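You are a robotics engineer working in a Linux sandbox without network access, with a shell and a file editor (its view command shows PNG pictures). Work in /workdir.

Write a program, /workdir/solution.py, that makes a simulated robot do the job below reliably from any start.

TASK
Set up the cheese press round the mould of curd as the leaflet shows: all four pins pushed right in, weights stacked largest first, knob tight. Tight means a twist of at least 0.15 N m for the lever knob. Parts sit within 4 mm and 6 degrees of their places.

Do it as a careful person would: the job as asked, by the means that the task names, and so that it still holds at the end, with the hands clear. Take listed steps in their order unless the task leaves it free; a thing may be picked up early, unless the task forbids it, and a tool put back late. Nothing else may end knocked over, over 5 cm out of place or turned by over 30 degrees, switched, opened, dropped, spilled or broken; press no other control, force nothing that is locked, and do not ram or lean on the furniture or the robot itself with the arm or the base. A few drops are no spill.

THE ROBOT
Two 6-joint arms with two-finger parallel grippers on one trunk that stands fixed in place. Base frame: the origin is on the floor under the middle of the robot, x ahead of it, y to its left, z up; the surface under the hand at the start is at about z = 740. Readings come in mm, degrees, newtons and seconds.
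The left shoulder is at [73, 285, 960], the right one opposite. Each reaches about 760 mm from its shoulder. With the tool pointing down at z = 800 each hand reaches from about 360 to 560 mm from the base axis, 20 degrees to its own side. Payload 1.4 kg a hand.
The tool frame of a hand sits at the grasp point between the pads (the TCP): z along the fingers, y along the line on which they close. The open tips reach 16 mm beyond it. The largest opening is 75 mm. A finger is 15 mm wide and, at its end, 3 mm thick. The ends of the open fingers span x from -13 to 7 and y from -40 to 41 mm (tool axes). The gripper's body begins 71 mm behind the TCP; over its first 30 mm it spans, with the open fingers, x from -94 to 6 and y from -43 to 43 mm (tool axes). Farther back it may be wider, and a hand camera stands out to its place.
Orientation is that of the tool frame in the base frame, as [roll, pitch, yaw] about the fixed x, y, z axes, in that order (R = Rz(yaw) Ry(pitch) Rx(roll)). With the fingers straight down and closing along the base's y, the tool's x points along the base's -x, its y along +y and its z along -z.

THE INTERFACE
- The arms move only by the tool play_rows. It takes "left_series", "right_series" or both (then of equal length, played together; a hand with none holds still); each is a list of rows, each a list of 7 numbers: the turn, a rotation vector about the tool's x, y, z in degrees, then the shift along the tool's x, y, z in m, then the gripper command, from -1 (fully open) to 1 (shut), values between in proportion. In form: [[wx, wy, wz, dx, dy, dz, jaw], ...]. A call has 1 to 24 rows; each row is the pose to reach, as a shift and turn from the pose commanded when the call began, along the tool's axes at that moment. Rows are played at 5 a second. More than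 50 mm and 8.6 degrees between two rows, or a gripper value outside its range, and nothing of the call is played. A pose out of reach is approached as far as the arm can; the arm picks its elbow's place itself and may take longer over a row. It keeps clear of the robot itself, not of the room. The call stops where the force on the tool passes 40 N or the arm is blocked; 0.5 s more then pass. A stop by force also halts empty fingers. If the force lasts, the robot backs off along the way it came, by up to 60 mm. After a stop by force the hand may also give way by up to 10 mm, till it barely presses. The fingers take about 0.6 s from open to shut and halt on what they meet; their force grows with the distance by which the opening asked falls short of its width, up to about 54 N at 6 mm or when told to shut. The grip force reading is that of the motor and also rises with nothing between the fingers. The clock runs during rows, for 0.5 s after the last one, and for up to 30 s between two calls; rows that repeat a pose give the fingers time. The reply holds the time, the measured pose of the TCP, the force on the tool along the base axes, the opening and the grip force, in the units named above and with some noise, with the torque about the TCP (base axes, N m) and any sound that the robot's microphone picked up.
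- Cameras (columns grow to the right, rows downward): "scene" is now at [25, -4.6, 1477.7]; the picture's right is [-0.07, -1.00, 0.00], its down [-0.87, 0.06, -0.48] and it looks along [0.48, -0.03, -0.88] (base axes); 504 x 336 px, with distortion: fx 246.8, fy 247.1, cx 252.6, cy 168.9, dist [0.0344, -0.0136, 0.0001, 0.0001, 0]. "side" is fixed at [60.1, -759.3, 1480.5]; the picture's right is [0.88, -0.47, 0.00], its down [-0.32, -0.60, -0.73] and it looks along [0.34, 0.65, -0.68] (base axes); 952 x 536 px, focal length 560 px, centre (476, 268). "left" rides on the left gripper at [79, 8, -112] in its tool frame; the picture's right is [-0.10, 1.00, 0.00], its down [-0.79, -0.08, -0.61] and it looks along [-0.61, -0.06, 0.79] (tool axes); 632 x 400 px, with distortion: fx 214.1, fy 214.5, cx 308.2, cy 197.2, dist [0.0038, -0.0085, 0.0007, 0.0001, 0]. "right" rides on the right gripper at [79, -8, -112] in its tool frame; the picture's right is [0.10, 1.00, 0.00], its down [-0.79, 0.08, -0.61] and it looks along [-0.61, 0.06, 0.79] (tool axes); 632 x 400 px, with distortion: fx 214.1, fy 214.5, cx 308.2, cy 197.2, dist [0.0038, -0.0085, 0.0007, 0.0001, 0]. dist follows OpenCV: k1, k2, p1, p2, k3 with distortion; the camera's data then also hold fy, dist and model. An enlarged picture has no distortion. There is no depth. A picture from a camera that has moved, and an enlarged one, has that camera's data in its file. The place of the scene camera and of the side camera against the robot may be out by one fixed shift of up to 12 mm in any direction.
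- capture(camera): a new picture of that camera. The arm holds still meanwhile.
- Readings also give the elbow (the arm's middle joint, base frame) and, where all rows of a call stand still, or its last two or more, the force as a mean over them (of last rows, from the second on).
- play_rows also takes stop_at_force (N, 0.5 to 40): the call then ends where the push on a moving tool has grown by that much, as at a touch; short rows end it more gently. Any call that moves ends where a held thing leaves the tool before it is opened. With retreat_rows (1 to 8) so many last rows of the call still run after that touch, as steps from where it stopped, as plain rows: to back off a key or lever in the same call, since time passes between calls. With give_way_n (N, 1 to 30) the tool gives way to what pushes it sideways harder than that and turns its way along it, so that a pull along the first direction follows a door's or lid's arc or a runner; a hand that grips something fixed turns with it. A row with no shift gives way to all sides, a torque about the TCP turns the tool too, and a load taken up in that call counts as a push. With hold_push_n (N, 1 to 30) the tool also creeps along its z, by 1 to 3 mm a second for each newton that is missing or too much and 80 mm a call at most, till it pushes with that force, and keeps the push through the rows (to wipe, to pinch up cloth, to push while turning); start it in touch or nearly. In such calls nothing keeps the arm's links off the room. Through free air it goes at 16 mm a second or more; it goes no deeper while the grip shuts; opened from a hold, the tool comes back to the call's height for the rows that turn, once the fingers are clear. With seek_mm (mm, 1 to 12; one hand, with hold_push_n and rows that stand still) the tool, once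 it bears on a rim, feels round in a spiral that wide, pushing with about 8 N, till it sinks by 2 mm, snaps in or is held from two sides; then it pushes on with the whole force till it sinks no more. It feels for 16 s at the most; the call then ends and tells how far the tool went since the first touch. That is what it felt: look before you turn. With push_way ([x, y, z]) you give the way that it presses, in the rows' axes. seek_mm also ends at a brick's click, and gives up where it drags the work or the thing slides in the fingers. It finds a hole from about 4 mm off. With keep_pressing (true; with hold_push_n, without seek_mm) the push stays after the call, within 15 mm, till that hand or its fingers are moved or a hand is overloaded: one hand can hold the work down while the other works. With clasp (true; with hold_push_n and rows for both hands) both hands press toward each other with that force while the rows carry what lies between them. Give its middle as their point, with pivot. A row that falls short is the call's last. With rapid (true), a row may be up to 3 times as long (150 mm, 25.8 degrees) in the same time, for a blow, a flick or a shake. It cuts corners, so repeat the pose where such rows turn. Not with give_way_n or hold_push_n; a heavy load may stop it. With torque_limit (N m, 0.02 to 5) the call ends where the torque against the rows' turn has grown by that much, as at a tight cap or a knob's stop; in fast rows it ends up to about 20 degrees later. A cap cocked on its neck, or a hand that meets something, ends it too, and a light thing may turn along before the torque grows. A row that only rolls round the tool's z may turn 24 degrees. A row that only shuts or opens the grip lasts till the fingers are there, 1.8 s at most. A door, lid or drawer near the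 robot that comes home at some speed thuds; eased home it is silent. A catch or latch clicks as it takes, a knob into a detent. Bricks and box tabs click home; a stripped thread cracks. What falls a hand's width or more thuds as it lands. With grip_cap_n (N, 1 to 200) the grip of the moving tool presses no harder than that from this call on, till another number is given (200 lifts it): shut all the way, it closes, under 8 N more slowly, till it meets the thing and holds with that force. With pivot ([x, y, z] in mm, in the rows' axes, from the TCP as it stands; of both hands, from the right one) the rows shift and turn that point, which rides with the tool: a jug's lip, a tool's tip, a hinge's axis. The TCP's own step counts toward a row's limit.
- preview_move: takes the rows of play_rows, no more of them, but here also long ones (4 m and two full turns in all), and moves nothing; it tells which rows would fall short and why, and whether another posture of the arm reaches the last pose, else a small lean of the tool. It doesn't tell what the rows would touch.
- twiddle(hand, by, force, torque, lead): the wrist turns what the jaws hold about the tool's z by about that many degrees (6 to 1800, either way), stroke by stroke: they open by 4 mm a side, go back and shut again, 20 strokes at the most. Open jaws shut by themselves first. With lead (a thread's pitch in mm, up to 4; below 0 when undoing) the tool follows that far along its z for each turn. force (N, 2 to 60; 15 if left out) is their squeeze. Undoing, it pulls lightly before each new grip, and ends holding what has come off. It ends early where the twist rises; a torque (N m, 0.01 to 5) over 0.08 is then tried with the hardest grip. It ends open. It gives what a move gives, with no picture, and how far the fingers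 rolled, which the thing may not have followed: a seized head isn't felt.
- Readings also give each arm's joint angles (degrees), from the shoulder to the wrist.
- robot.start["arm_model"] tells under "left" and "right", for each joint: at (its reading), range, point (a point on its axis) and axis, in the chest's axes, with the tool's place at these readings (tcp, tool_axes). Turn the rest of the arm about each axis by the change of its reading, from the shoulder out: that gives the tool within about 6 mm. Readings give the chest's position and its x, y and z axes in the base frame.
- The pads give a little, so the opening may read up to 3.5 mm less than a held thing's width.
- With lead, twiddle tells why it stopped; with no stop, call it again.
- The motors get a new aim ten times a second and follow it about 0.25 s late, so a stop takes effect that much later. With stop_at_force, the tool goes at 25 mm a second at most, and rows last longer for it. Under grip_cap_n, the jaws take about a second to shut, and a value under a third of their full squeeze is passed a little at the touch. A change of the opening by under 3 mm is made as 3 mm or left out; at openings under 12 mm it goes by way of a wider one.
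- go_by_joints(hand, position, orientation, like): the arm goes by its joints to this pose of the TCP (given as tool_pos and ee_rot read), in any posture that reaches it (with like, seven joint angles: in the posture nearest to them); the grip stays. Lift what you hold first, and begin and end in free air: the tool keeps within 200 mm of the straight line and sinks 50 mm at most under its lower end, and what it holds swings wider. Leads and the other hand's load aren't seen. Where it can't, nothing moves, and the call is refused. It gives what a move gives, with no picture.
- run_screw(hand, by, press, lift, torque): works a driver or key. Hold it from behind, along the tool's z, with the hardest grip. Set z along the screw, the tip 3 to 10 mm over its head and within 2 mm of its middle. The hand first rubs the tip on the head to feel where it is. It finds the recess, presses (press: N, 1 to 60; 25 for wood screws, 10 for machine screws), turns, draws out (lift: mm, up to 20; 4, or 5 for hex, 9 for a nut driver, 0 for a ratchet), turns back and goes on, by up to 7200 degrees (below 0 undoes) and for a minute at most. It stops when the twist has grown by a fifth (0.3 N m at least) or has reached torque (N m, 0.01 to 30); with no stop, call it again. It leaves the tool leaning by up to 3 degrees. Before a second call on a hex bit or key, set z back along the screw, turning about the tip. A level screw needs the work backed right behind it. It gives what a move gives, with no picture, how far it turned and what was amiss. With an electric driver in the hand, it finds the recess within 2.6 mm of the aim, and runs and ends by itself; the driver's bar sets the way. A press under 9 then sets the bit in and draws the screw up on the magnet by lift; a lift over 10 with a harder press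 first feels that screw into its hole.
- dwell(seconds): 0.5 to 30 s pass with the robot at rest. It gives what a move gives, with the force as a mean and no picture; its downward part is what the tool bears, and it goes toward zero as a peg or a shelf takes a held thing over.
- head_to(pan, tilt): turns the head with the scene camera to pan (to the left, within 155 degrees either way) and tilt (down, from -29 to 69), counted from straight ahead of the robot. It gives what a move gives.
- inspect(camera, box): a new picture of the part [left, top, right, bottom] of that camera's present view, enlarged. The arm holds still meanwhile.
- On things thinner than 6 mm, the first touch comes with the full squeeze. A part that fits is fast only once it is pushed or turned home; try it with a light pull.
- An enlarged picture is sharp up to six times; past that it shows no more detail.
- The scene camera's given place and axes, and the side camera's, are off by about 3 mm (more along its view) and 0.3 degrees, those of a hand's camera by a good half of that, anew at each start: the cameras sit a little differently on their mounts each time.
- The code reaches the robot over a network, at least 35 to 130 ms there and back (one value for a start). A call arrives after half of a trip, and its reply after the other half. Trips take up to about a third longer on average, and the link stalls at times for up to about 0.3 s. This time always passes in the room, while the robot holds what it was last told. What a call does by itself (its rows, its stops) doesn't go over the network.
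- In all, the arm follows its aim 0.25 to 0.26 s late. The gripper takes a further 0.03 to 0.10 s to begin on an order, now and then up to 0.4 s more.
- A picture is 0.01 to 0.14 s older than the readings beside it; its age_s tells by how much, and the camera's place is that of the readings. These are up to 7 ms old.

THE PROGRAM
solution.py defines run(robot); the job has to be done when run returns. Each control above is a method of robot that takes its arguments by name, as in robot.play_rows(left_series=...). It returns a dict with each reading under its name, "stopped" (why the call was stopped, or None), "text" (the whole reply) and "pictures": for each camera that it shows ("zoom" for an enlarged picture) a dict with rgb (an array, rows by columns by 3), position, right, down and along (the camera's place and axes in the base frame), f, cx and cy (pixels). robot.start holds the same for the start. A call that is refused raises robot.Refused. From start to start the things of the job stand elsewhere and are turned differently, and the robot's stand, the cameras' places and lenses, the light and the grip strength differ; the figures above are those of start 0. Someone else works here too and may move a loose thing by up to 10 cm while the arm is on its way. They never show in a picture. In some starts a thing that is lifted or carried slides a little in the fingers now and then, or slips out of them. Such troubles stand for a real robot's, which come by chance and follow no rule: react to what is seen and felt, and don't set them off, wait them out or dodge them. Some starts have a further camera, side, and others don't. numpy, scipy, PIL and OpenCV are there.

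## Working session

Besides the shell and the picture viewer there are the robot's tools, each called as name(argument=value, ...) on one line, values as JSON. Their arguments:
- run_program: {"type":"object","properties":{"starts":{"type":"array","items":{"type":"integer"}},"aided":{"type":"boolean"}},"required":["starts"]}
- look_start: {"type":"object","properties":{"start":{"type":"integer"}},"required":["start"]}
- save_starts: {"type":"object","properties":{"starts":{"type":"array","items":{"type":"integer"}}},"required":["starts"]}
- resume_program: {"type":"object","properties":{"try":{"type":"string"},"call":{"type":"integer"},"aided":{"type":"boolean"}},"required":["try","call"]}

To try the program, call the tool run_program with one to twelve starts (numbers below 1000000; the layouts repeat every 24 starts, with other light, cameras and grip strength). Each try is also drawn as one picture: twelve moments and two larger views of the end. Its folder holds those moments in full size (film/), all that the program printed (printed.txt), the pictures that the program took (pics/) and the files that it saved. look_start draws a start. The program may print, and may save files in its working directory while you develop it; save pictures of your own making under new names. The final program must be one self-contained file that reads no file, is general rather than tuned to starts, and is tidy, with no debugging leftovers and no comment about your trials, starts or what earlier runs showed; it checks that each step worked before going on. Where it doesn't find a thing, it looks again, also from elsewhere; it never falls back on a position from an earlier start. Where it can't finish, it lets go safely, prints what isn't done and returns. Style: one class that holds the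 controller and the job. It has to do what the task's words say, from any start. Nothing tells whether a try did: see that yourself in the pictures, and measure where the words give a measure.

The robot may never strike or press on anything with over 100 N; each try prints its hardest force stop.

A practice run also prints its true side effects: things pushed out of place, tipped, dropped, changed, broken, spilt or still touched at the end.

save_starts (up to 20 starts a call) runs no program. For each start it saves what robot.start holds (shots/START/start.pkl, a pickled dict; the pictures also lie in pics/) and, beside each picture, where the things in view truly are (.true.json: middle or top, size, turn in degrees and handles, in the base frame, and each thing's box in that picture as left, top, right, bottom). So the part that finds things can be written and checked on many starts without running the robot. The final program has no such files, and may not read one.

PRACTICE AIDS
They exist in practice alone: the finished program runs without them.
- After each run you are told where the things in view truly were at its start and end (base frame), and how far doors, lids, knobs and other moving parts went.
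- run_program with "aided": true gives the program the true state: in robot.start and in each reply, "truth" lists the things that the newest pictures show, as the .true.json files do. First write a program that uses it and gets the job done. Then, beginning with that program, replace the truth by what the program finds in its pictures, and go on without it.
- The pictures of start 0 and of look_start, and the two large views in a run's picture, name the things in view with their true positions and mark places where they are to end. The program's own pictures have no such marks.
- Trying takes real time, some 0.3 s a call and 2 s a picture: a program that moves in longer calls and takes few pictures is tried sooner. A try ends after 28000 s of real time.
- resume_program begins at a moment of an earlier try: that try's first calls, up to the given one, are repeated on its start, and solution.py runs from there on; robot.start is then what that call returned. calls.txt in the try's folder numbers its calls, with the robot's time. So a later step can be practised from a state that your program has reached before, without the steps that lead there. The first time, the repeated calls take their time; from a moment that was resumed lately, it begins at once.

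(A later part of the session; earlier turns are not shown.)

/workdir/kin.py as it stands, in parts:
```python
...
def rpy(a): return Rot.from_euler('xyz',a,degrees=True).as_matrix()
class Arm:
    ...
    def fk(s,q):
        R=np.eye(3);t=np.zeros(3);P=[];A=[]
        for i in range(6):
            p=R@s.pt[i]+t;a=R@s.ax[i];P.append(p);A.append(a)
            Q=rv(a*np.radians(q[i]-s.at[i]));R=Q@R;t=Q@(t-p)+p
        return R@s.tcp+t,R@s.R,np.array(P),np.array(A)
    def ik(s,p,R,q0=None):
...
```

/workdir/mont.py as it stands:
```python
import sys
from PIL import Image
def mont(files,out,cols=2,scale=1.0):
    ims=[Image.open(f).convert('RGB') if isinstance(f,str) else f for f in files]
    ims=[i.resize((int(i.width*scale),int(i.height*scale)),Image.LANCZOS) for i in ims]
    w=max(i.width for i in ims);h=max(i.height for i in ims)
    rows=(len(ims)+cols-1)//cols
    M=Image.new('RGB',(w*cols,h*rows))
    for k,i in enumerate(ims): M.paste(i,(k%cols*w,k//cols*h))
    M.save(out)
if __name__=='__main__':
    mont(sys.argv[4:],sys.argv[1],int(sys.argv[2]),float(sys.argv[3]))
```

run_program(starts=[0])

```text
start 0: the program ran to its end; ended at 121 s after 116 calls; force stops 0; side effects: none; picture: runs/007_start0/film.png
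truly, at the start (base frame, mm): press frame middle [471.0, -17.0, 850.0], turned -89.0 degrees; whey pan middle [515.0, 291.0, 750.0], turned -121.0 degrees; cheese mould middle [308.0, 165.0, 775.0], turned 63.0 degrees; follower disc middle [348.0, 341.0, 761.0], turned 83.0 degrees; guide bar middle [337.0, -82.0, 749.0], turned -93.0 degrees; plunger rod middle [274.0, 372.0, 777.0], turned -44.0 degrees; press lever middle [236.0, -82.0, 781.0], turned -100.0 degrees; steel pin middle [281.0, -327.0, 749.0], turned -88.0 degrees; steel pin middle [283.0, -369.0, 749.0], turned -88.0 degrees; steel pin middle [285.0, -410.0, 749.0], turned -88.0 degrees; steel pin middle [286.0, -452.0, 749.0], turned -88.0 degrees; black weight middle [399.0, -308.0, 746.0], turned -76.0 degrees; red weight middle [552.0, -390.0, 746.0], turned -73.0 degrees; green weight middle [561.0, -304.0, 746.0], turned -122.0 degrees; yellow weight middle [394.0, -385.0, 746.0], turned -98.0 degrees; lever knob middle [381.0, -446.0, 754.0], turned -92.0 degrees
truly, at the end (base frame, mm): press frame middle [471.0, -17.0, 850.0], turned -89.0 degrees; whey pan middle [515.0, 291.0, 750.0], turned -121.0 degrees; cheese mould middle [308.0, 165.0, 775.0], turned 63.0 degrees; follower disc middle [348.0, 341.0, 761.0], turned 83.0 degrees; guide bar middle [337.0, -82.0, 749.0], turned -93.0 degrees; plunger rod middle [274.0, 372.0, 777.0], turned -44.0 degrees; press lever middle [236.0, -82.0, 781.0], turned -100.0 degrees; steel pin middle [281.0, -327.0, 749.0], turned -88.0 degrees; steel pin middle [283.0, -369.0, 749.0], turned -88.0 degrees; steel pin middle [285.0, -410.0, 749.0], turned -88.0 degrees; steel pin middle [286.0, -452.0, 749.0], turned -88.0 degrees; black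 weight middle [399.0, -308.0, 746.0], turned -76.0 degrees; red weight middle [552.0, -390.0, 746.0], turned -73.0 degrees; green weight middle [561.0, -304.0, 746.0], turned -122.0 degrees; yellow weight middle [394.0, -385.0, 746.0], turned -98.0 degrees; lever knob middle [381.0, -446.0, 754.0], turned -92.0 degrees
```

```bash
cd /workdir; cat > an1.py <<'E'
from kin import *
import sys
np.set_printoptions(precision=2,suppress=True,linewidth=200,formatter={'float':lambda x:'%5.2f'%x})
log,m,ch=pickle.load(open('runs/007_start0/log.pkl','rb'))
a=Arm(m['right'],np.array(ch))
qp=None
for i,(tag,p,R,r) in enumerate(log):
    qj=np.array(r['right_joint angles'])[[0,1,3,4,5,6]]
    qc,_=a.ik(p,R,qj); q,_=a.ik(np.array(r['right_tool_pos']),rpy(r['right_ee_rot']),qj)
    if qp is None or tag=='go': q0=qc;qp=q
    _,_,P,A=a.fk(q); J=np.r_[np.cross(A,np.array(r['right_tool_pos'])-P).T/1000,A.T]
    tau=J.T@np.r_[r['right_force'],r['right_moment']]
    if 58<=i<104: print(tag[:4].ljust(4),'dq',q-qp,'cmd-q',qc-q,'tau',tau, '%.2f'%np.abs(q-qj).max())
    qp=q
E
python3 an1.py
```

```text
go   dq [ 0.00  0.00  0.00  0.00  0.00  0.00] cmd-q [ 0.12  1.14 -1.13 -1.56 -0.81  0.67] tau [ 0.08  1.11  2.97  2.04  0.02 -0.01] 0.11
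ramp dq [-0.05  0.03 -0.12 -0.21 -0.05 -0.02] cmd-q [ 0.17  1.11 -1.01 -1.35 -0.76  0.68] tau [ 0.03  0.53  2.47  1.84  0.04 -0.03] 0.08
ramp dq [-0.00 -0.04  0.10 -0.16 -0.01  0.00] cmd-q [ 0.17  1.15 -1.11 -1.20 -0.75  0.68] tau [-0.41  0.92  2.56  1.80  0.22 -0.04] 0.15
ramp dq [ 0.28  0.63 -0.61  0.08  0.01  0.42] cmd-q [ 0.38  1.02 -1.01 -0.78 -0.27  0.76] tau [-0.38  1.02  2.57  1.72  0.13 -0.04] 0.05
ramp dq [ 0.58  0.45 -0.51  0.06 -0.00  0.42] cmd-q [ 0.31  1.07 -1.00 -0.34  0.24  0.85] tau [-0.07  0.56  2.56  1.84  0.04 -0.01] 0.07
ramp dq [ 0.39  0.37 -0.29  0.02  0.05  0.57] cmd-q [ 0.41  1.20 -1.21  0.14  0.69  0.78] tau [-0.19  0.94  2.70  1.82  0.04 -0.04] 0.15
ramp dq [ 0.60  0.33 -0.18 -0.06  0.22  0.43] cmd-q [ 0.31  1.37 -1.53  0.70  0.97  0.84] tau [ 0.16  1.02  2.92  1.95 -0.09 -0.05] 0.18
ramp dq [ 0.45  0.60 -0.69  0.17  0.48  0.61] cmd-q [ 0.37  1.27 -1.35  1.03  0.98  0.73] tau [-0.15  1.42  3.20  2.04  0.01 -0.07] 0.09
ramp dq [ 0.72  0.61 -0.66  0.44  0.86  0.59] cmd-q [ 0.15  1.16 -1.18  1.09  0.62  0.64] tau [-0.62  1.07  2.98  1.97  0.15 -0.14] 0.12
ramp dq [ 0.08 -0.00 -0.01  0.21  0.19  0.21] cmd-q [ 0.26  1.36 -1.37  1.08  0.63  0.63] tau [-0.15  1.26  3.05  1.97  0.01 -0.07] 0.06
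ramp dq [ 0.12  0.43 -0.67  0.54  0.05  0.16] cmd-q [ 0.34  1.13 -0.90  0.73  0.78  0.67] tau [-0.48  0.79  2.51  1.69  0.12 -0.09] 0.14
ramp dq [ 0.12  0.07 -0.10  0.23 -0.02  0.09] cmd-q [ 0.42  1.26 -1.00  0.70  0.99  0.78] tau [-0.22  1.60  3.13  1.97  0.04 -0.11] 0.06
ramp dq [ 0.29 -0.06  0.05  0.01  0.09  0.21] cmd-q [ 0.33  1.52 -1.25  0.89  1.10  0.76] tau [-0.11  0.43  1.87  1.34 -0.02 -0.10] 0.12
ramp dq [ 0.26  0.44 -0.15  0.21  0.64  0.27] cmd-q [ 0.27  1.28 -1.30  0.88  0.66  0.69] tau [-0.18  0.91  2.67  1.80  0.02 -0.11] 0.15
ramp dq [-0.11  0.02 -0.05  0.03 -0.00 -0.01] cmd-q [-0.12  0.76 -0.74  0.34  0.17  0.20] tau [-0.35  0.63  1.98  1.36  0.12 -0.10] 0.10
ramp dq [-0.23  0.00 -0.07  0.07 -0.09 -0.10] cmd-q [-0.39  0.26 -0.18 -0.23 -0.24 -0.20] tau [ 0.91  0.32  1.15  0.81 -0.28  0.12] 0.07
ramp dq [-0.44 -0.09  0.22 -0.23 -0.03 -0.03] cmd-q [-0.45 -0.15  0.11 -0.50 -0.71 -0.68] tau [ 0.07  0.14  0.15  0.09 -0.02  0.11] 0.14
ramp dq [-0.51 -0.03  0.03 -0.00 -0.34 -0.61] cmd-q [-0.43 -0.61  0.57 -0.99 -0.87 -0.57] tau [ 0.28  0.03 -0.75 -0.55 -0.06  0.10] 0.09
ramp dq [-0.54 -0.07  0.03 -0.16 -0.56 -0.18] cmd-q [-0.39 -1.04  1.03 -1.33 -0.81 -0.89] tau [-0.07 -0.96 -2.21 -1.41  0.04  0.06] 0.11
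ramp dq [-0.55 -0.03  0.22 -0.29 -0.47 -0.63] cmd-q [-0.34 -1.51  1.31 -1.55 -0.84 -0.76] tau [ 0.43 -0.52 -2.02 -1.39 -0.10  0.12] 0.13
ramp dq [-0.36 -0.11  0.66 -0.44 -0.37 -0.64] cmd-q [-0.49 -1.90  1.15 -1.61 -0.97 -0.62] tau [ 0.31 -0.22 -2.20 -1.61 -0.03  0.10] 0.11
ramp dq [-0.63 -0.64  0.53 -0.56 -0.85 -0.44] cmd-q [-0.36 -1.76  1.12 -1.54 -0.62 -0.68] tau [-0.20 -0.18 -2.06 -1.52  0.12  0.05] 0.12
ramp dq [-0.13 -0.31  0.65 -0.74 -0.11 -0.08] cmd-q [-0.42 -1.65  0.67 -1.00 -0.72 -0.79] tau [ 0.23 -0.10 -1.80 -1.32 -0.01  0.07] 0.07
ramp dq [-0.19 -0.17  0.18 -0.31 -0.04 -0.13] cmd-q [-0.43 -1.68  0.69 -0.90 -0.87 -0.86] tau [ 0.02 -0.54 -2.22 -1.51  0.03  0.09] 0.15
ramp dq [-0.25 -0.00 -0.10  0.11 -0.35 -0.47] cmd-q [-0.38 -1.88  0.99 -1.21 -0.73 -0.59] tau [ 0.55  0.42 -1.36 -1.14 -0.11  0.12] 0.07
ramp dq [-0.15 -0.06  0.08 -0.11 -0.17 -0.17] cmd-q [-0.44 -2.02  1.11 -1.30 -0.75 -0.62] tau [ 0.47  0.45 -1.26 -1.07 -0.12  0.11] 0.14
ramp dq [-0.18 -0.49  0.42 -0.43 -0.05 -0.10] cmd-q [-0.46 -1.73  0.88 -1.06 -0.91 -0.71] tau [ 0.53 -0.04 -2.10 -1.55 -0.07  0.08] 0.16
ramp dq [-1.05 -1.08  1.00 -0.78 -0.73 -0.84] cmd-q [-0.41 -1.64  0.89 -1.29 -1.18 -0.87] tau [ 0.02 -0.87 -2.63 -1.71  0.05  0.03] 0.15
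ramp dq [-1.20 -0.99  0.70 -0.82 -1.34 -1.24] cmd-q [-0.21 -1.65  1.19 -1.47 -0.83 -0.63] tau [-0.47 -0.58 -2.29 -1.52  0.23  0.02] 0.07
ramp dq [ 2.71  0.16 -0.03  0.07  1.38  1.58] cmd-q [ 0.08  1.18 -1.78  1.46  0.79  0.78] tau [ 0.07  0.42  2.21  1.52 -0.07 -0.05] 0.09
dwel dq [ 0.04 -0.00 -0.40  0.40  0.13  0.03] cmd-q [ 0.04  1.19 -1.38  1.06  0.66  0.75] tau [-0.07  1.05  2.73  1.74 -0.02 -0.03] 0.12
dwel dq [ 0.00  0.03 -0.09  0.06  0.00  0.00] cmd-q [ 0.04  1.16 -1.29  0.99  0.66  0.75] tau [ 0.08  0.53  2.34  1.60 -0.10 -0.04] 0.13
dwel dq [ 0.00  0.03 -0.08  0.04  0.00  0.00] cmd-q [ 0.03  1.12 -1.21  0.95  0.66  0.75] tau [-0.28  1.01  2.60  1.65  0.02 -0.08] 0.09
dwel dq [-0.00 -0.04  0.10 -0.16 -0.01  0.00] cmd-q [ 0.04  1.17 -1.31  1.11  0.66  0.74] tau [-0.27  0.94  2.40  1.53  0.04 -0.04] 0.15
rand dq [-0.31  3.77 -0.35  0.39  0.62  3.40] cmd-q [-0.13  1.03 -0.96  0.13  1.01  1.31] tau [ 0.13  0.25  1.63  1.14 -0.09 -0.07] 0.10
dwel dq [ 0.06 -0.04  0.07 -0.06  0.41  0.56] cmd-q [-0.19  1.07 -1.03  0.18  0.60  0.74] tau [ 0.27  0.11  1.35  1.01 -0.14 -0.01] 0.10
rand dq [ 3.69 -1.02  0.15 -0.12 -0.30 -0.24] cmd-q [ 0.19 -1.87  0.88  0.88  0.18 -0.69] tau [-0.01 -0.37 -2.16 -1.58  0.09  0.02] 0.05
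dwel dq [ 0.10 -0.44  0.16 -0.01 -0.04 -0.15] cmd-q [ 0.10 -1.43  0.73  0.89  0.22 -0.55] tau [-0.17 -0.24 -2.02 -1.52  0.04  0.03] 0.10
rand dq [-3.94  0.08  0.00  2.75 -1.86 -0.40] cmd-q [-0.24  0.69  0.35  1.62 -1.24 -0.60] tau [ 0.33 -0.66 -0.76 -0.45 -0.09  0.08] 0.08
dwel dq [-0.12 -0.07  0.11  0.68 -0.44 -0.17] cmd-q [-0.12  0.77  0.24  0.94 -0.81 -0.43] tau [ 0.10 -0.67 -0.45 -0.18 -0.02  0.09] 0.19
rand dq [ 3.76  1.31 -4.35  0.30  4.20  0.58] cmd-q [ 0.22  1.32 -0.98  0.09  1.93  0.82] tau [ 0.49  0.79  2.39  1.69 -0.18 -0.03] 0.16
dwel dq [ 0.12  0.09 -0.15  0.06  1.05  0.16] cmd-q [ 0.10  1.23 -0.83  0.03  0.88  0.66] tau [ 0.10  0.98  2.32  1.54 -0.09 -0.03] 0.09
rand dq [-5.88  0.03  5.54 -0.04 -2.24 -4.34] cmd-q [-0.25  1.24  0.63 -0.26 -0.89 -0.80] tau [-0.25 -1.39 -1.14 -0.44  0.09  0.05] 0.07
dwel dq [-0.01  0.04 -0.02 -0.00 -0.27 -0.09] cmd-q [-0.24  1.21  0.65 -0.26 -0.63 -0.71] tau [-0.01 -0.89 -0.16  0.16  0.07  0.02] 0.06
rand dq [ 4.91  0.16 -3.28 -1.42 -0.32  3.85] cmd-q [ 0.08  0.66 -1.07 -1.11 -0.60  1.03] tau [ 0.30  1.09  2.58  1.75 -0.05 -0.04] 0.14
dwel dq [ 0.00  0.01 -0.06  0.02 -0.04  0.52] cmd-q [ 0.08  0.64 -1.01 -1.13 -0.57  0.50] tau [ 0.28  0.97  2.42  1.68 -0.03 -0.04] 0.08
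```

```bash
cd /workdir; cat > solution.py <<'E'
import numpy as np, pickle
from scipy.spatial.transform import Rotation as Rot
np.set_printoptions(precision=1,suppress=True,linewidth=200)
def rv(v): return Rot.from_rotvec(v).as_matrix()
def rpy(a): return Rot.from_euler('xyz',a,degrees=True).as_matrix()
def down(az,tilt): return rv([0,0,np.radians(az)])@rv([0,-np.radians(tilt),0])@rpy([180,0,180])
class C:
    def __init__(s,robot):
        s.robot=robot; s.r=robot.start
        s.cmd={h:(np.array(s.r[h+'_tool_pos']),rpy(s.r[h+'_ee_rot'])) for h in('left','right')}
        s.jaw={'left':-1,'right':-1}
    def move(s,h,p,R,step=30,hold=2,**kw):
        p0,R0=s.cmd[h]; p=np.array(p,float)
        w=Rot.from_matrix(R0.T@R).as_rotvec(degrees=True); d=R0.T@(p-p0)
        n=int(max(1,np.ceil(np.linalg.norm(d)/step),np.ceil(np.linalg.norm(w)/7)))
        rows=[[*(w*k/n),*(d*k/n/1000),s.jaw[h]] for k in list(range(1,n+1))+[n]*hold]
        r=s.r=s.robot.play_rows(**{h+'_series':rows},**kw); s.cmd[h]=(p,R)
        return r
def run(robot):
    c=C(robot); out=[]
    def shot(cam,box=None):
        r=robot.inspect(camera=cam,box=box) if box else robot.capture(camera=cam)
        out.append((cam,list(r['pictures'].values())[0],{k:v for k,v in c.r.items() if k!='pictures'}))
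    c.move('left',[250,400,980],down(20,0))
    # the hand itself, seen from the side and by its own camera
    robot.head_to(pan=-30,tilt=45)
    for j in (-1,-.5,0,1):
        c.jaw['right']=j; c.move('right',[400,-450,1000],down(-20,20),hold=5); shot('right')
        if j in(-1,1): shot('right',[158,110,458,300])
    def proj(p,X):
        d=np.asarray(X,float)-p['position']
        return np.array([p['cx']+p['f']*d@p['right']/(d@p['along']),p['cy']+p['f']*d@p['down']/(d@p['along'])])
    S=robot.start['pictures']['side']
    for j,az,t in ((-1,0,30),(1,-25,0),(0,-80,20),(-1,60,20)):
        c.jaw['right']=j; c.move('right',[450,-300,900],down(az,t),hold=4)
        x,y=proj(S,c.cmd['right'][0]-c.cmd['right'][1]@[10,0,70]); shot('side',[x-130,y-73,x+130,y+73])
    c.jaw['right']=-1
    for P,az,t in (([400,-120,980],20,30),([420,-60,930],20,45),([440,0,1000],35,40),([330,-100,880],30,10),([330,-380,850],0,10),([450,-330,850],0,20),([520,-220,900],45,40)):
        c.move('right',P,down(az,t),hold=4); shot('right'); shot('right',[158,40,458,230])
    c.jaw['right']=1
    r=c.move('right',[430,-230,850],down(0,10))
    r=c.move('right',[425,-215,764],down(0,10))
    for y in (-150,-90,-30):
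        r=c.move('right',[425,y,764],down(0,10),step=5)
    r=c.move('right',[425,-215,764],down(0,10))
    r=c.move('right',[400,-280,900],down(0,0))
    pickle.dump(out,open('out.pkl','wb'))
E
```

```text
(no output)
```

run_program(starts=[0])

```text
start 0: the program ran to its end; ended at 67 s after 48 calls; force stops 0; side effects: none; picture: runs/008_start0/film.png
truly, at the start (base frame, mm): press frame middle [471.0, -17.0, 850.0], turned -89.0 degrees; whey pan middle [515.0, 291.0, 750.0], turned -121.0 degrees; cheese mould middle [308.0, 165.0, 775.0], turned 63.0 degrees; follower disc middle [348.0, 341.0, 761.0], turned 83.0 degrees; guide bar middle [337.0, -82.0, 749.0], turned -93.0 degrees; plunger rod middle [274.0, 372.0, 777.0], turned -44.0 degrees; press lever middle [236.0, -82.0, 781.0], turned -100.0 degrees; steel pin middle [281.0, -327.0, 749.0], turned -88.0 degrees; steel pin middle [283.0, -369.0, 749.0], turned -88.0 degrees; steel pin middle [285.0, -410.0, 749.0], turned -88.0 degrees; steel pin middle [286.0, -452.0, 749.0], turned -88.0 degrees; black weight middle [399.0, -308.0, 746.0], turned -76.0 degrees; red weight middle [552.0, -390.0, 746.0], turned -73.0 degrees; green weight middle [561.0, -304.0, 746.0], turned -122.0 degrees; yellow weight middle [394.0, -385.0, 746.0], turned -98.0 degrees; lever knob middle [381.0, -446.0, 754.0], turned -92.0 degrees
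truly, at the end (base frame, mm): press frame middle [476.0, 76.0, 850.0], turned -94.0 degrees; whey pan middle [515.0, 292.0, 750.0], turned -121.0 degrees; cheese mould middle [308.0, 165.0, 775.0], turned 63.0 degrees; follower disc middle [348.0, 341.0, 761.0], turned 83.0 degrees; guide bar middle [337.0, -82.0, 749.0], turned -93.0 degrees; plunger rod middle [274.0, 372.0, 777.0], turned -44.0 degrees; press lever middle [236.0, -82.0, 781.0], turned -100.0 degrees; steel pin middle [281.0, -327.0, 749.0], turned -88.0 degrees; steel pin middle [283.0, -369.0, 749.0], turned -88.0 degrees; steel pin middle [285.0, -410.0, 749.0], turned -88.0 degrees; steel pin middle [286.0, -452.0, 749.0], turned -88.0 degrees; black weight middle [399.0, -308.0, 746.0], turned -76.0 degrees; red weight middle [552.0, -390.0, 746.0], turned -73.0 degrees; green weight middle [561.0, -304.0, 746.0], turned -122.0 degrees; yellow weight middle [394.0, -385.0, 746.0], turned -98.0 degrees; lever knob middle [381.0, -446.0, 754.0], turned -92.0 degrees
```

```bash
cd /workdir; python3 -c "
import pickle
from PIL import Image
from mont import mont
d=pickle.load(open('runs/008_start0/out.pkl','rb'))
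print([(i,c,p['rgb'].shape) for i,(c,p,r) in enumerate(d)])
mont([Image.fromarray(d[k][1]['rgb']) for k in (6,7,8,9)],'v/a.png',2,.8)
mont([Image.fromarray(d[k][1]['rgb']) for k in (0,1,3,5,10,12,13,14,22)],'v/b.png',3,.9)
"
```

```text
[(0, 'right', (400, 632, 3)), (1, 'right', (396, 632, 3)), (2, 'right', (400, 632, 3)), (3, 'right', (400, 632, 3)), (4, 'right', (400, 632, 3)), (5, 'right', (396, 632, 3)), (6, 'side', (536, 952, 3)), (7, 'side', (536, 952, 3)), (8, 'side', (536, 952, 3)), (9, 'side', (536, 952, 3)), (10, 'right', (400, 632, 3)), (11, 'right', (396, 632, 3)), (12, 'right', (400, 632, 3)), (13, 'right', (396, 632, 3)), (14, 'right', (400, 632, 3)), (15, 'right', (396, 632, 3)), (16, 'right', (400, 632, 3)), (17, 'right', (396, 632, 3)), (18, 'right', (400, 632, 3)), (19, 'right', (396, 632, 3)), (20, 'right', (400, 632, 3)), (21, 'right', (396, 632, 3)), (22, 'right', (400, 632, 3)), (23, 'right', (396, 632, 3))]
```

View /workdir/v/a.png

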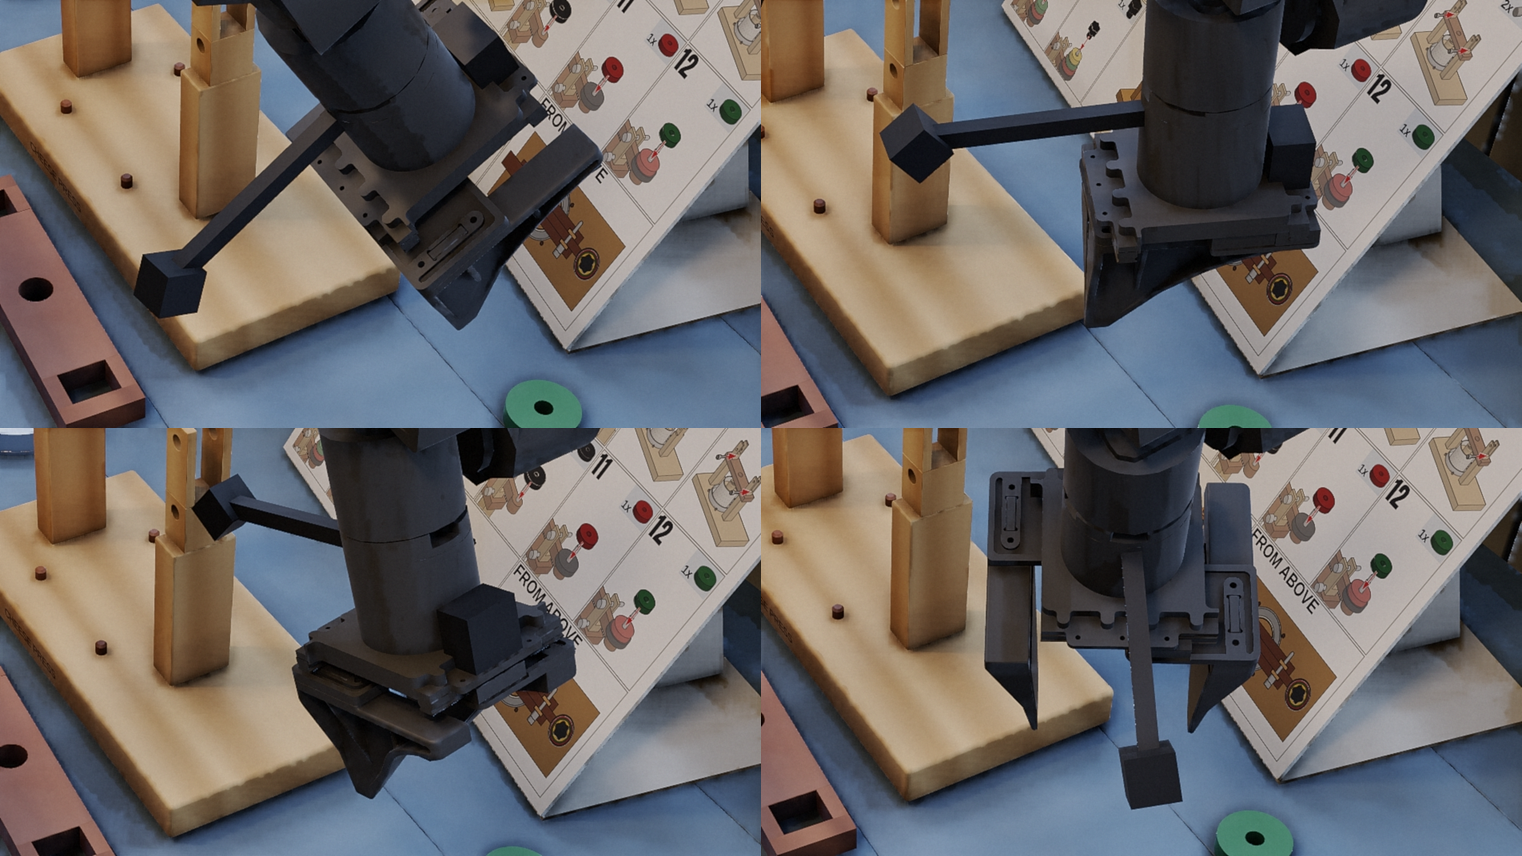

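View /workdir/v/b.png

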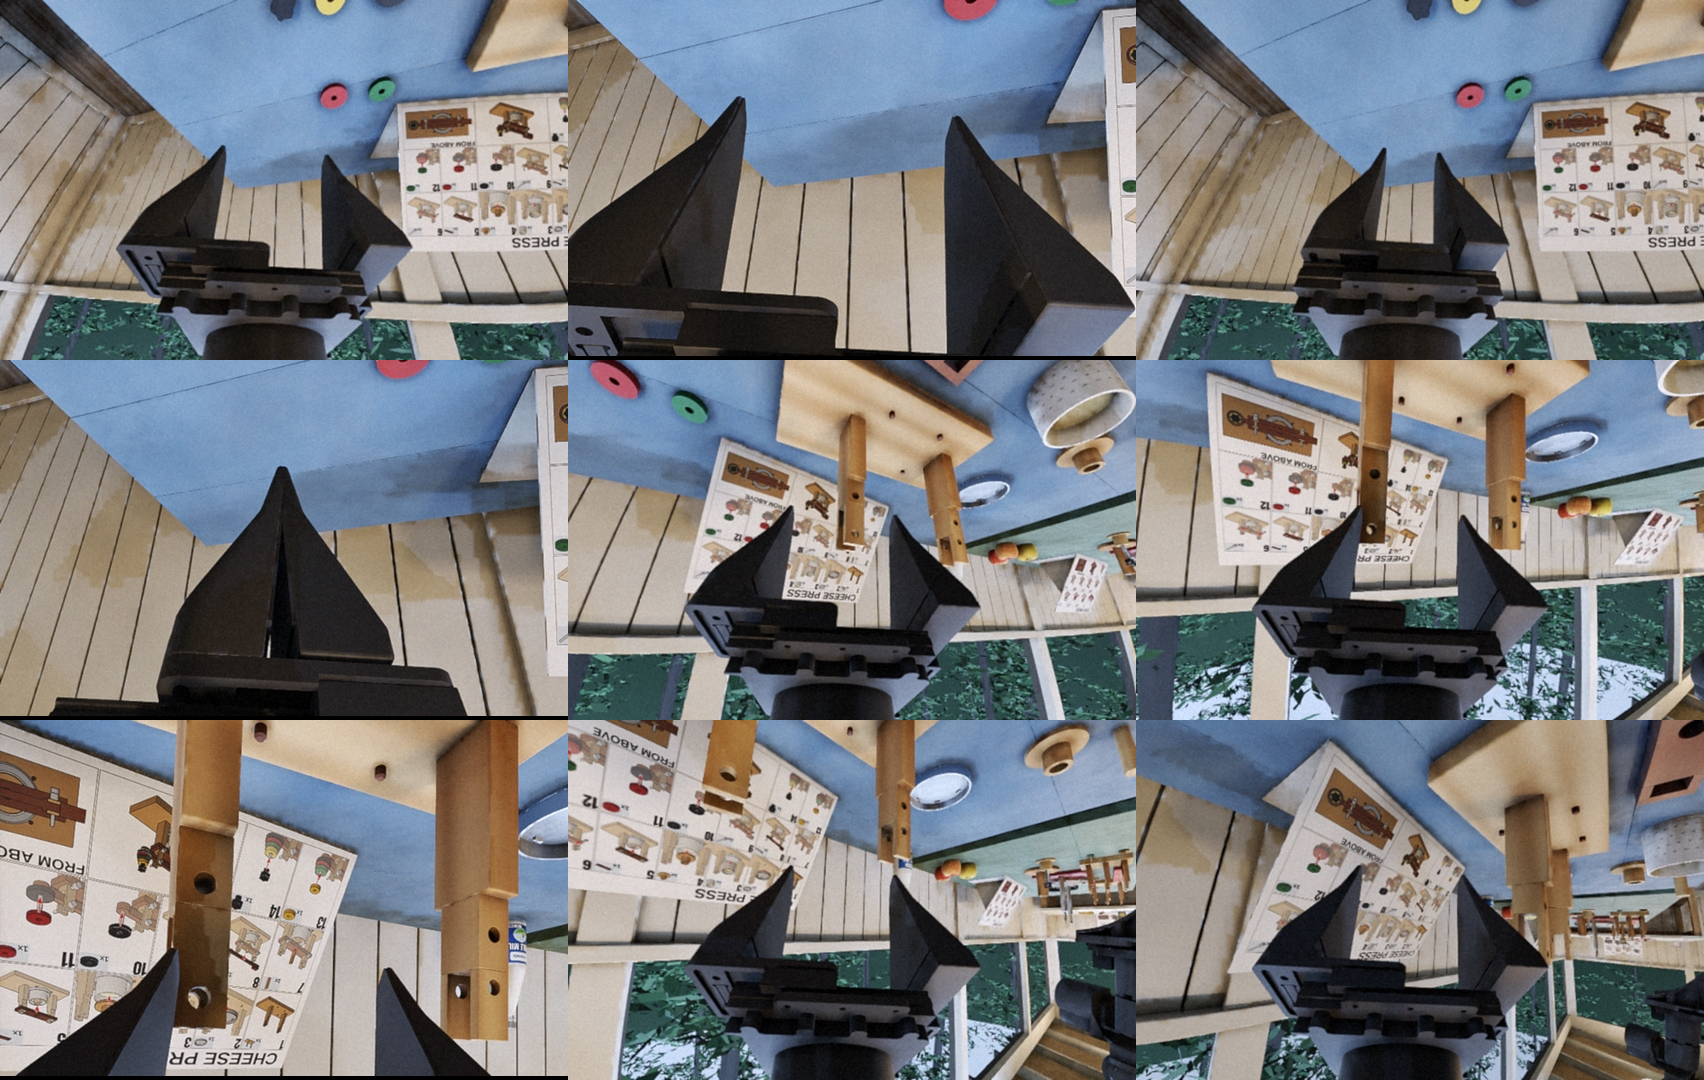

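```bash
cd /workdir; cat > meas.py <<'E'
import pickle,numpy as np
from scipy.optimize import least_squares
from kin import rv
np.set_printoptions(precision=1,suppress=True)
d=pickle.load(open('runs/005_start0/zoom.pkl','rb'))
c=np.array([471,-17,740.]);Rf=rv([0,0,np.radians(-89)])
def ray(k,x,y):
    p=d['side:'+k]; return p['along']+p['right']*(x-p['cx'])/p['f']+p['down']*(y-p['cy'])/p['f']
o=d['side'][0]['position']
pts=[('press frameBR',839,409,(160,75,1)),('press frameBR',834,476,(160,75,0)),('press frameBL',208,269,(-160,-75,1)),('press frameBL',212,330,(-160,-75,0)),('press frameBL',581,151,(-160,75,1))]
def res(x):
    out=[]
    for k,a,b,P in pts:
        r=ray(k,a,b);r/=np.linalg.norm(r)
        X=Rf@[P[0],P[1],P[2]*x[3]]+c-o-x[:3]; out+=list(X-r*(X@r))
    return out
s=least_squares(res,[0,0,0,20]);print(s.x,s.fun);o=o+s.x[:3]
def hit(k,x,y,ax,val,c=c,Rf=Rf):
    r=Rf.T@ray(k,x,y);oo=Rf.T@(o-c);return oo+r*(val-oo[ax])/r[ax]
T=s.x[3]
K='press frameBL'
for n,x,y in(('A fl',383,270),('A fr',415,305),('A br',522,270),('peg',389,374),('peg',621,298),('peg',513,527)): print(n,hit(K,x,y,2,T))
K='press frameBR'
for n,x,y in(('B fl',384,290),('B fr',422,329),('B br',537,287),('peg',275,261)): print(n,hit(K,x,y,2,T))
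K='press frameL'
for n,x,y,v in(('Ash fl',380,346,-20),('Ash fr',412,381,-20),('ten fr',429,372,-16),('ten fl',398,340,-16),('slot',426,254,-16),('top fl',388,105,-16),('top fr',421,141,-16),('h1',411,296,-16),('h2',408,209,-16),('h2top',407,195,-16),('h2bot',409,224,-16),('Btop fl',655,370,-16),('Btop fr',697,411,-16),('Bh',676,427,-16)): print(n,hit(K,x,y,1,v))
for x,y in((388,105),(406,101),(440,136),(421,141),(457,88),(474,84),(508,116),(490,121)): print('Atop',hit(K,x,y,2,220))
for x,y in((655,370),(674,364),(716,404),(697,411),(729,347),(747,342),(791,381),(772,388)): print('Btop',hit(K,x,y,2,220))
K='press frameR'
for n,x,y in(('Bslot',436,306),('Bh1',414,313),('Bten',434,396)): print(n,hit(K,x,y,1,-16))
print('bar');cb=np.array([337,-82,740.]);Rb=rv([0,0,np.radians(-93)])
for x,y in((650,194),(794,152),(690,209),(780,183),(806,231),(716,257),(810,388),(881,388),(845,363),(845,413)): print(hit('press leverL',x,y,2,18,cb,Rb))
for x,y in((1740,240),(1723,141),(1821,107),(1854,164),(1754,199)): print(hit('press leverR',x-952,y,2,18,cb,Rb))
print('lever');cb=np.array([236,-82,740.]);Rb=rv([0,0,np.radians(-100)])
for x,y,z in((393,130,36),(485,115,36),(511,215,36),(414,232,36),(432,314,0),(522,300,0),(446,268,20),(497,259,20),(444,324,22),(528,308,22),(531,323,22),(455,385,0),(537,366,0),(467,338,20),(517,330,20)): print(z,hit('press leverL',x,y,2,z,cb,Rb))
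print(hit('press leverR',1438-952,288,2,82,cb,Rb))
E
python3 meas.py
```

```text
[-2.8 -8.6 -2.4 28.2] [ 1.5 -0.3  0.8  0.6  0.8  1.  -0.6  0.  -0.3 -0.3 -0.7 -1.  -1.2  0.2
 -0.5]
A fl [-129.9  -20.4   28.2]
A fr [-106.3  -19.7   28.2]
A br [-106.2   22.6   28.2]
peg [-76.  -45.   28.2]
peg [-75.1  45.2  28.2]
peg [ 14.6 -45.7  28.2]
B fl [ 44.4 -22.3  28.2]
B fr [ 66.4 -21.   28.2]
B br [66.8 21.3 28.2]
peg [ 15.1 -46.1  28.2]
Ash fl [-129.8  -20.   133.1]
Ash fr [-106.2  -20.   132.7]
ten fr [-101.5  -16.   137.6]
ten fl [-124.1  -16.   137.3]
slot [-100.7  -16.   181.7]
top fl [-124.1  -16.   222.6]
top fr [-101.4  -16.   221.1]
h1 [-112.8  -16.   160. ]
h2 [-112.6  -16.   191.8]
h2top [-112.9  -16.   196.6]
h2bot [-112.3  -16.   186.6]
Btop fl [ 44.  -16.  219.7]
Btop fr [ 67.3 -16.  219.6]
Bh [ 56.2 -16.  207.8]
Atop [-128.5  -13.9  220. ]
Atop [-128.1   -7.8  220. ]
Atop [-103.1   -8.6  220. ]
Atop [-103.2  -15.1  220. ]
Atop [-127.8   10.2  220. ]
Atop [-127.5   16.1  220. ]
Atop [-104.    15.9  220. ]
Atop [-104.     9.4  220. ]
Btop [ 44.3 -16.2 220. ]
Btop [ 44.2 -10.  220. ]
Btop [ 67.5 -10.  220. ]
Btop [ 67.9 -16.4 220. ]
Btop [ 44.1   8.1 220. ]
Btop [ 44.3  14.  220. ]
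Btop [ 67.6  14.4 220. ]
Btop [ 68.1   7.8 220. ]
Bslot [ 68.4 -16.  168.7]
Bh1 [ 56.2 -16.  158.5]
Bten [ 68.7 -16.  136.6]
bar
[-108.8  -25.8   18. ]
[-108.7   24.4   18. ]
[-96.3 -16.5  18. ]
[-96.1  14.5  18. ]
[-70.5  13.7  18. ]
[-71.  -16.9  18. ]
[ -2.8 -11.5  18. ]
[ 6.4  8.1 18. ]
[-8.5  2.3 18. ]
[11.8 -5.9 18. ]
[112.9 -27.4  18. ]
[ 76.  -17.4  18. ]
[75.6 13.8 18. ]
[100.1  13.4  18. ]
[100.4 -17.9  18. ]
lever
36 [-158.2  -14.8   36. ]
36 [-156.6   14.9   36. ]
36 [-105.2   13.8   36. ]
36 [-106.6  -16.6   36. ]
0 [-107.2  -15.7    0. ]
0 [-104.8   13.     0. ]
20 [-105.    -8.9   20. ]
20 [-104.2    7.2   20. ]
22 [-77.3 -14.1  22. ]
22 [-76.4  12.   22. ]
22 [-69.4  11.6  22. ]
0 [-72.5 -14.4   0. ]
0 [-73.1  11.8  -0. ]
20 [-71.   -8.3  20. ]
20 [-69.8   7.1  20. ]
[143.8  -3.8  82. ]
```

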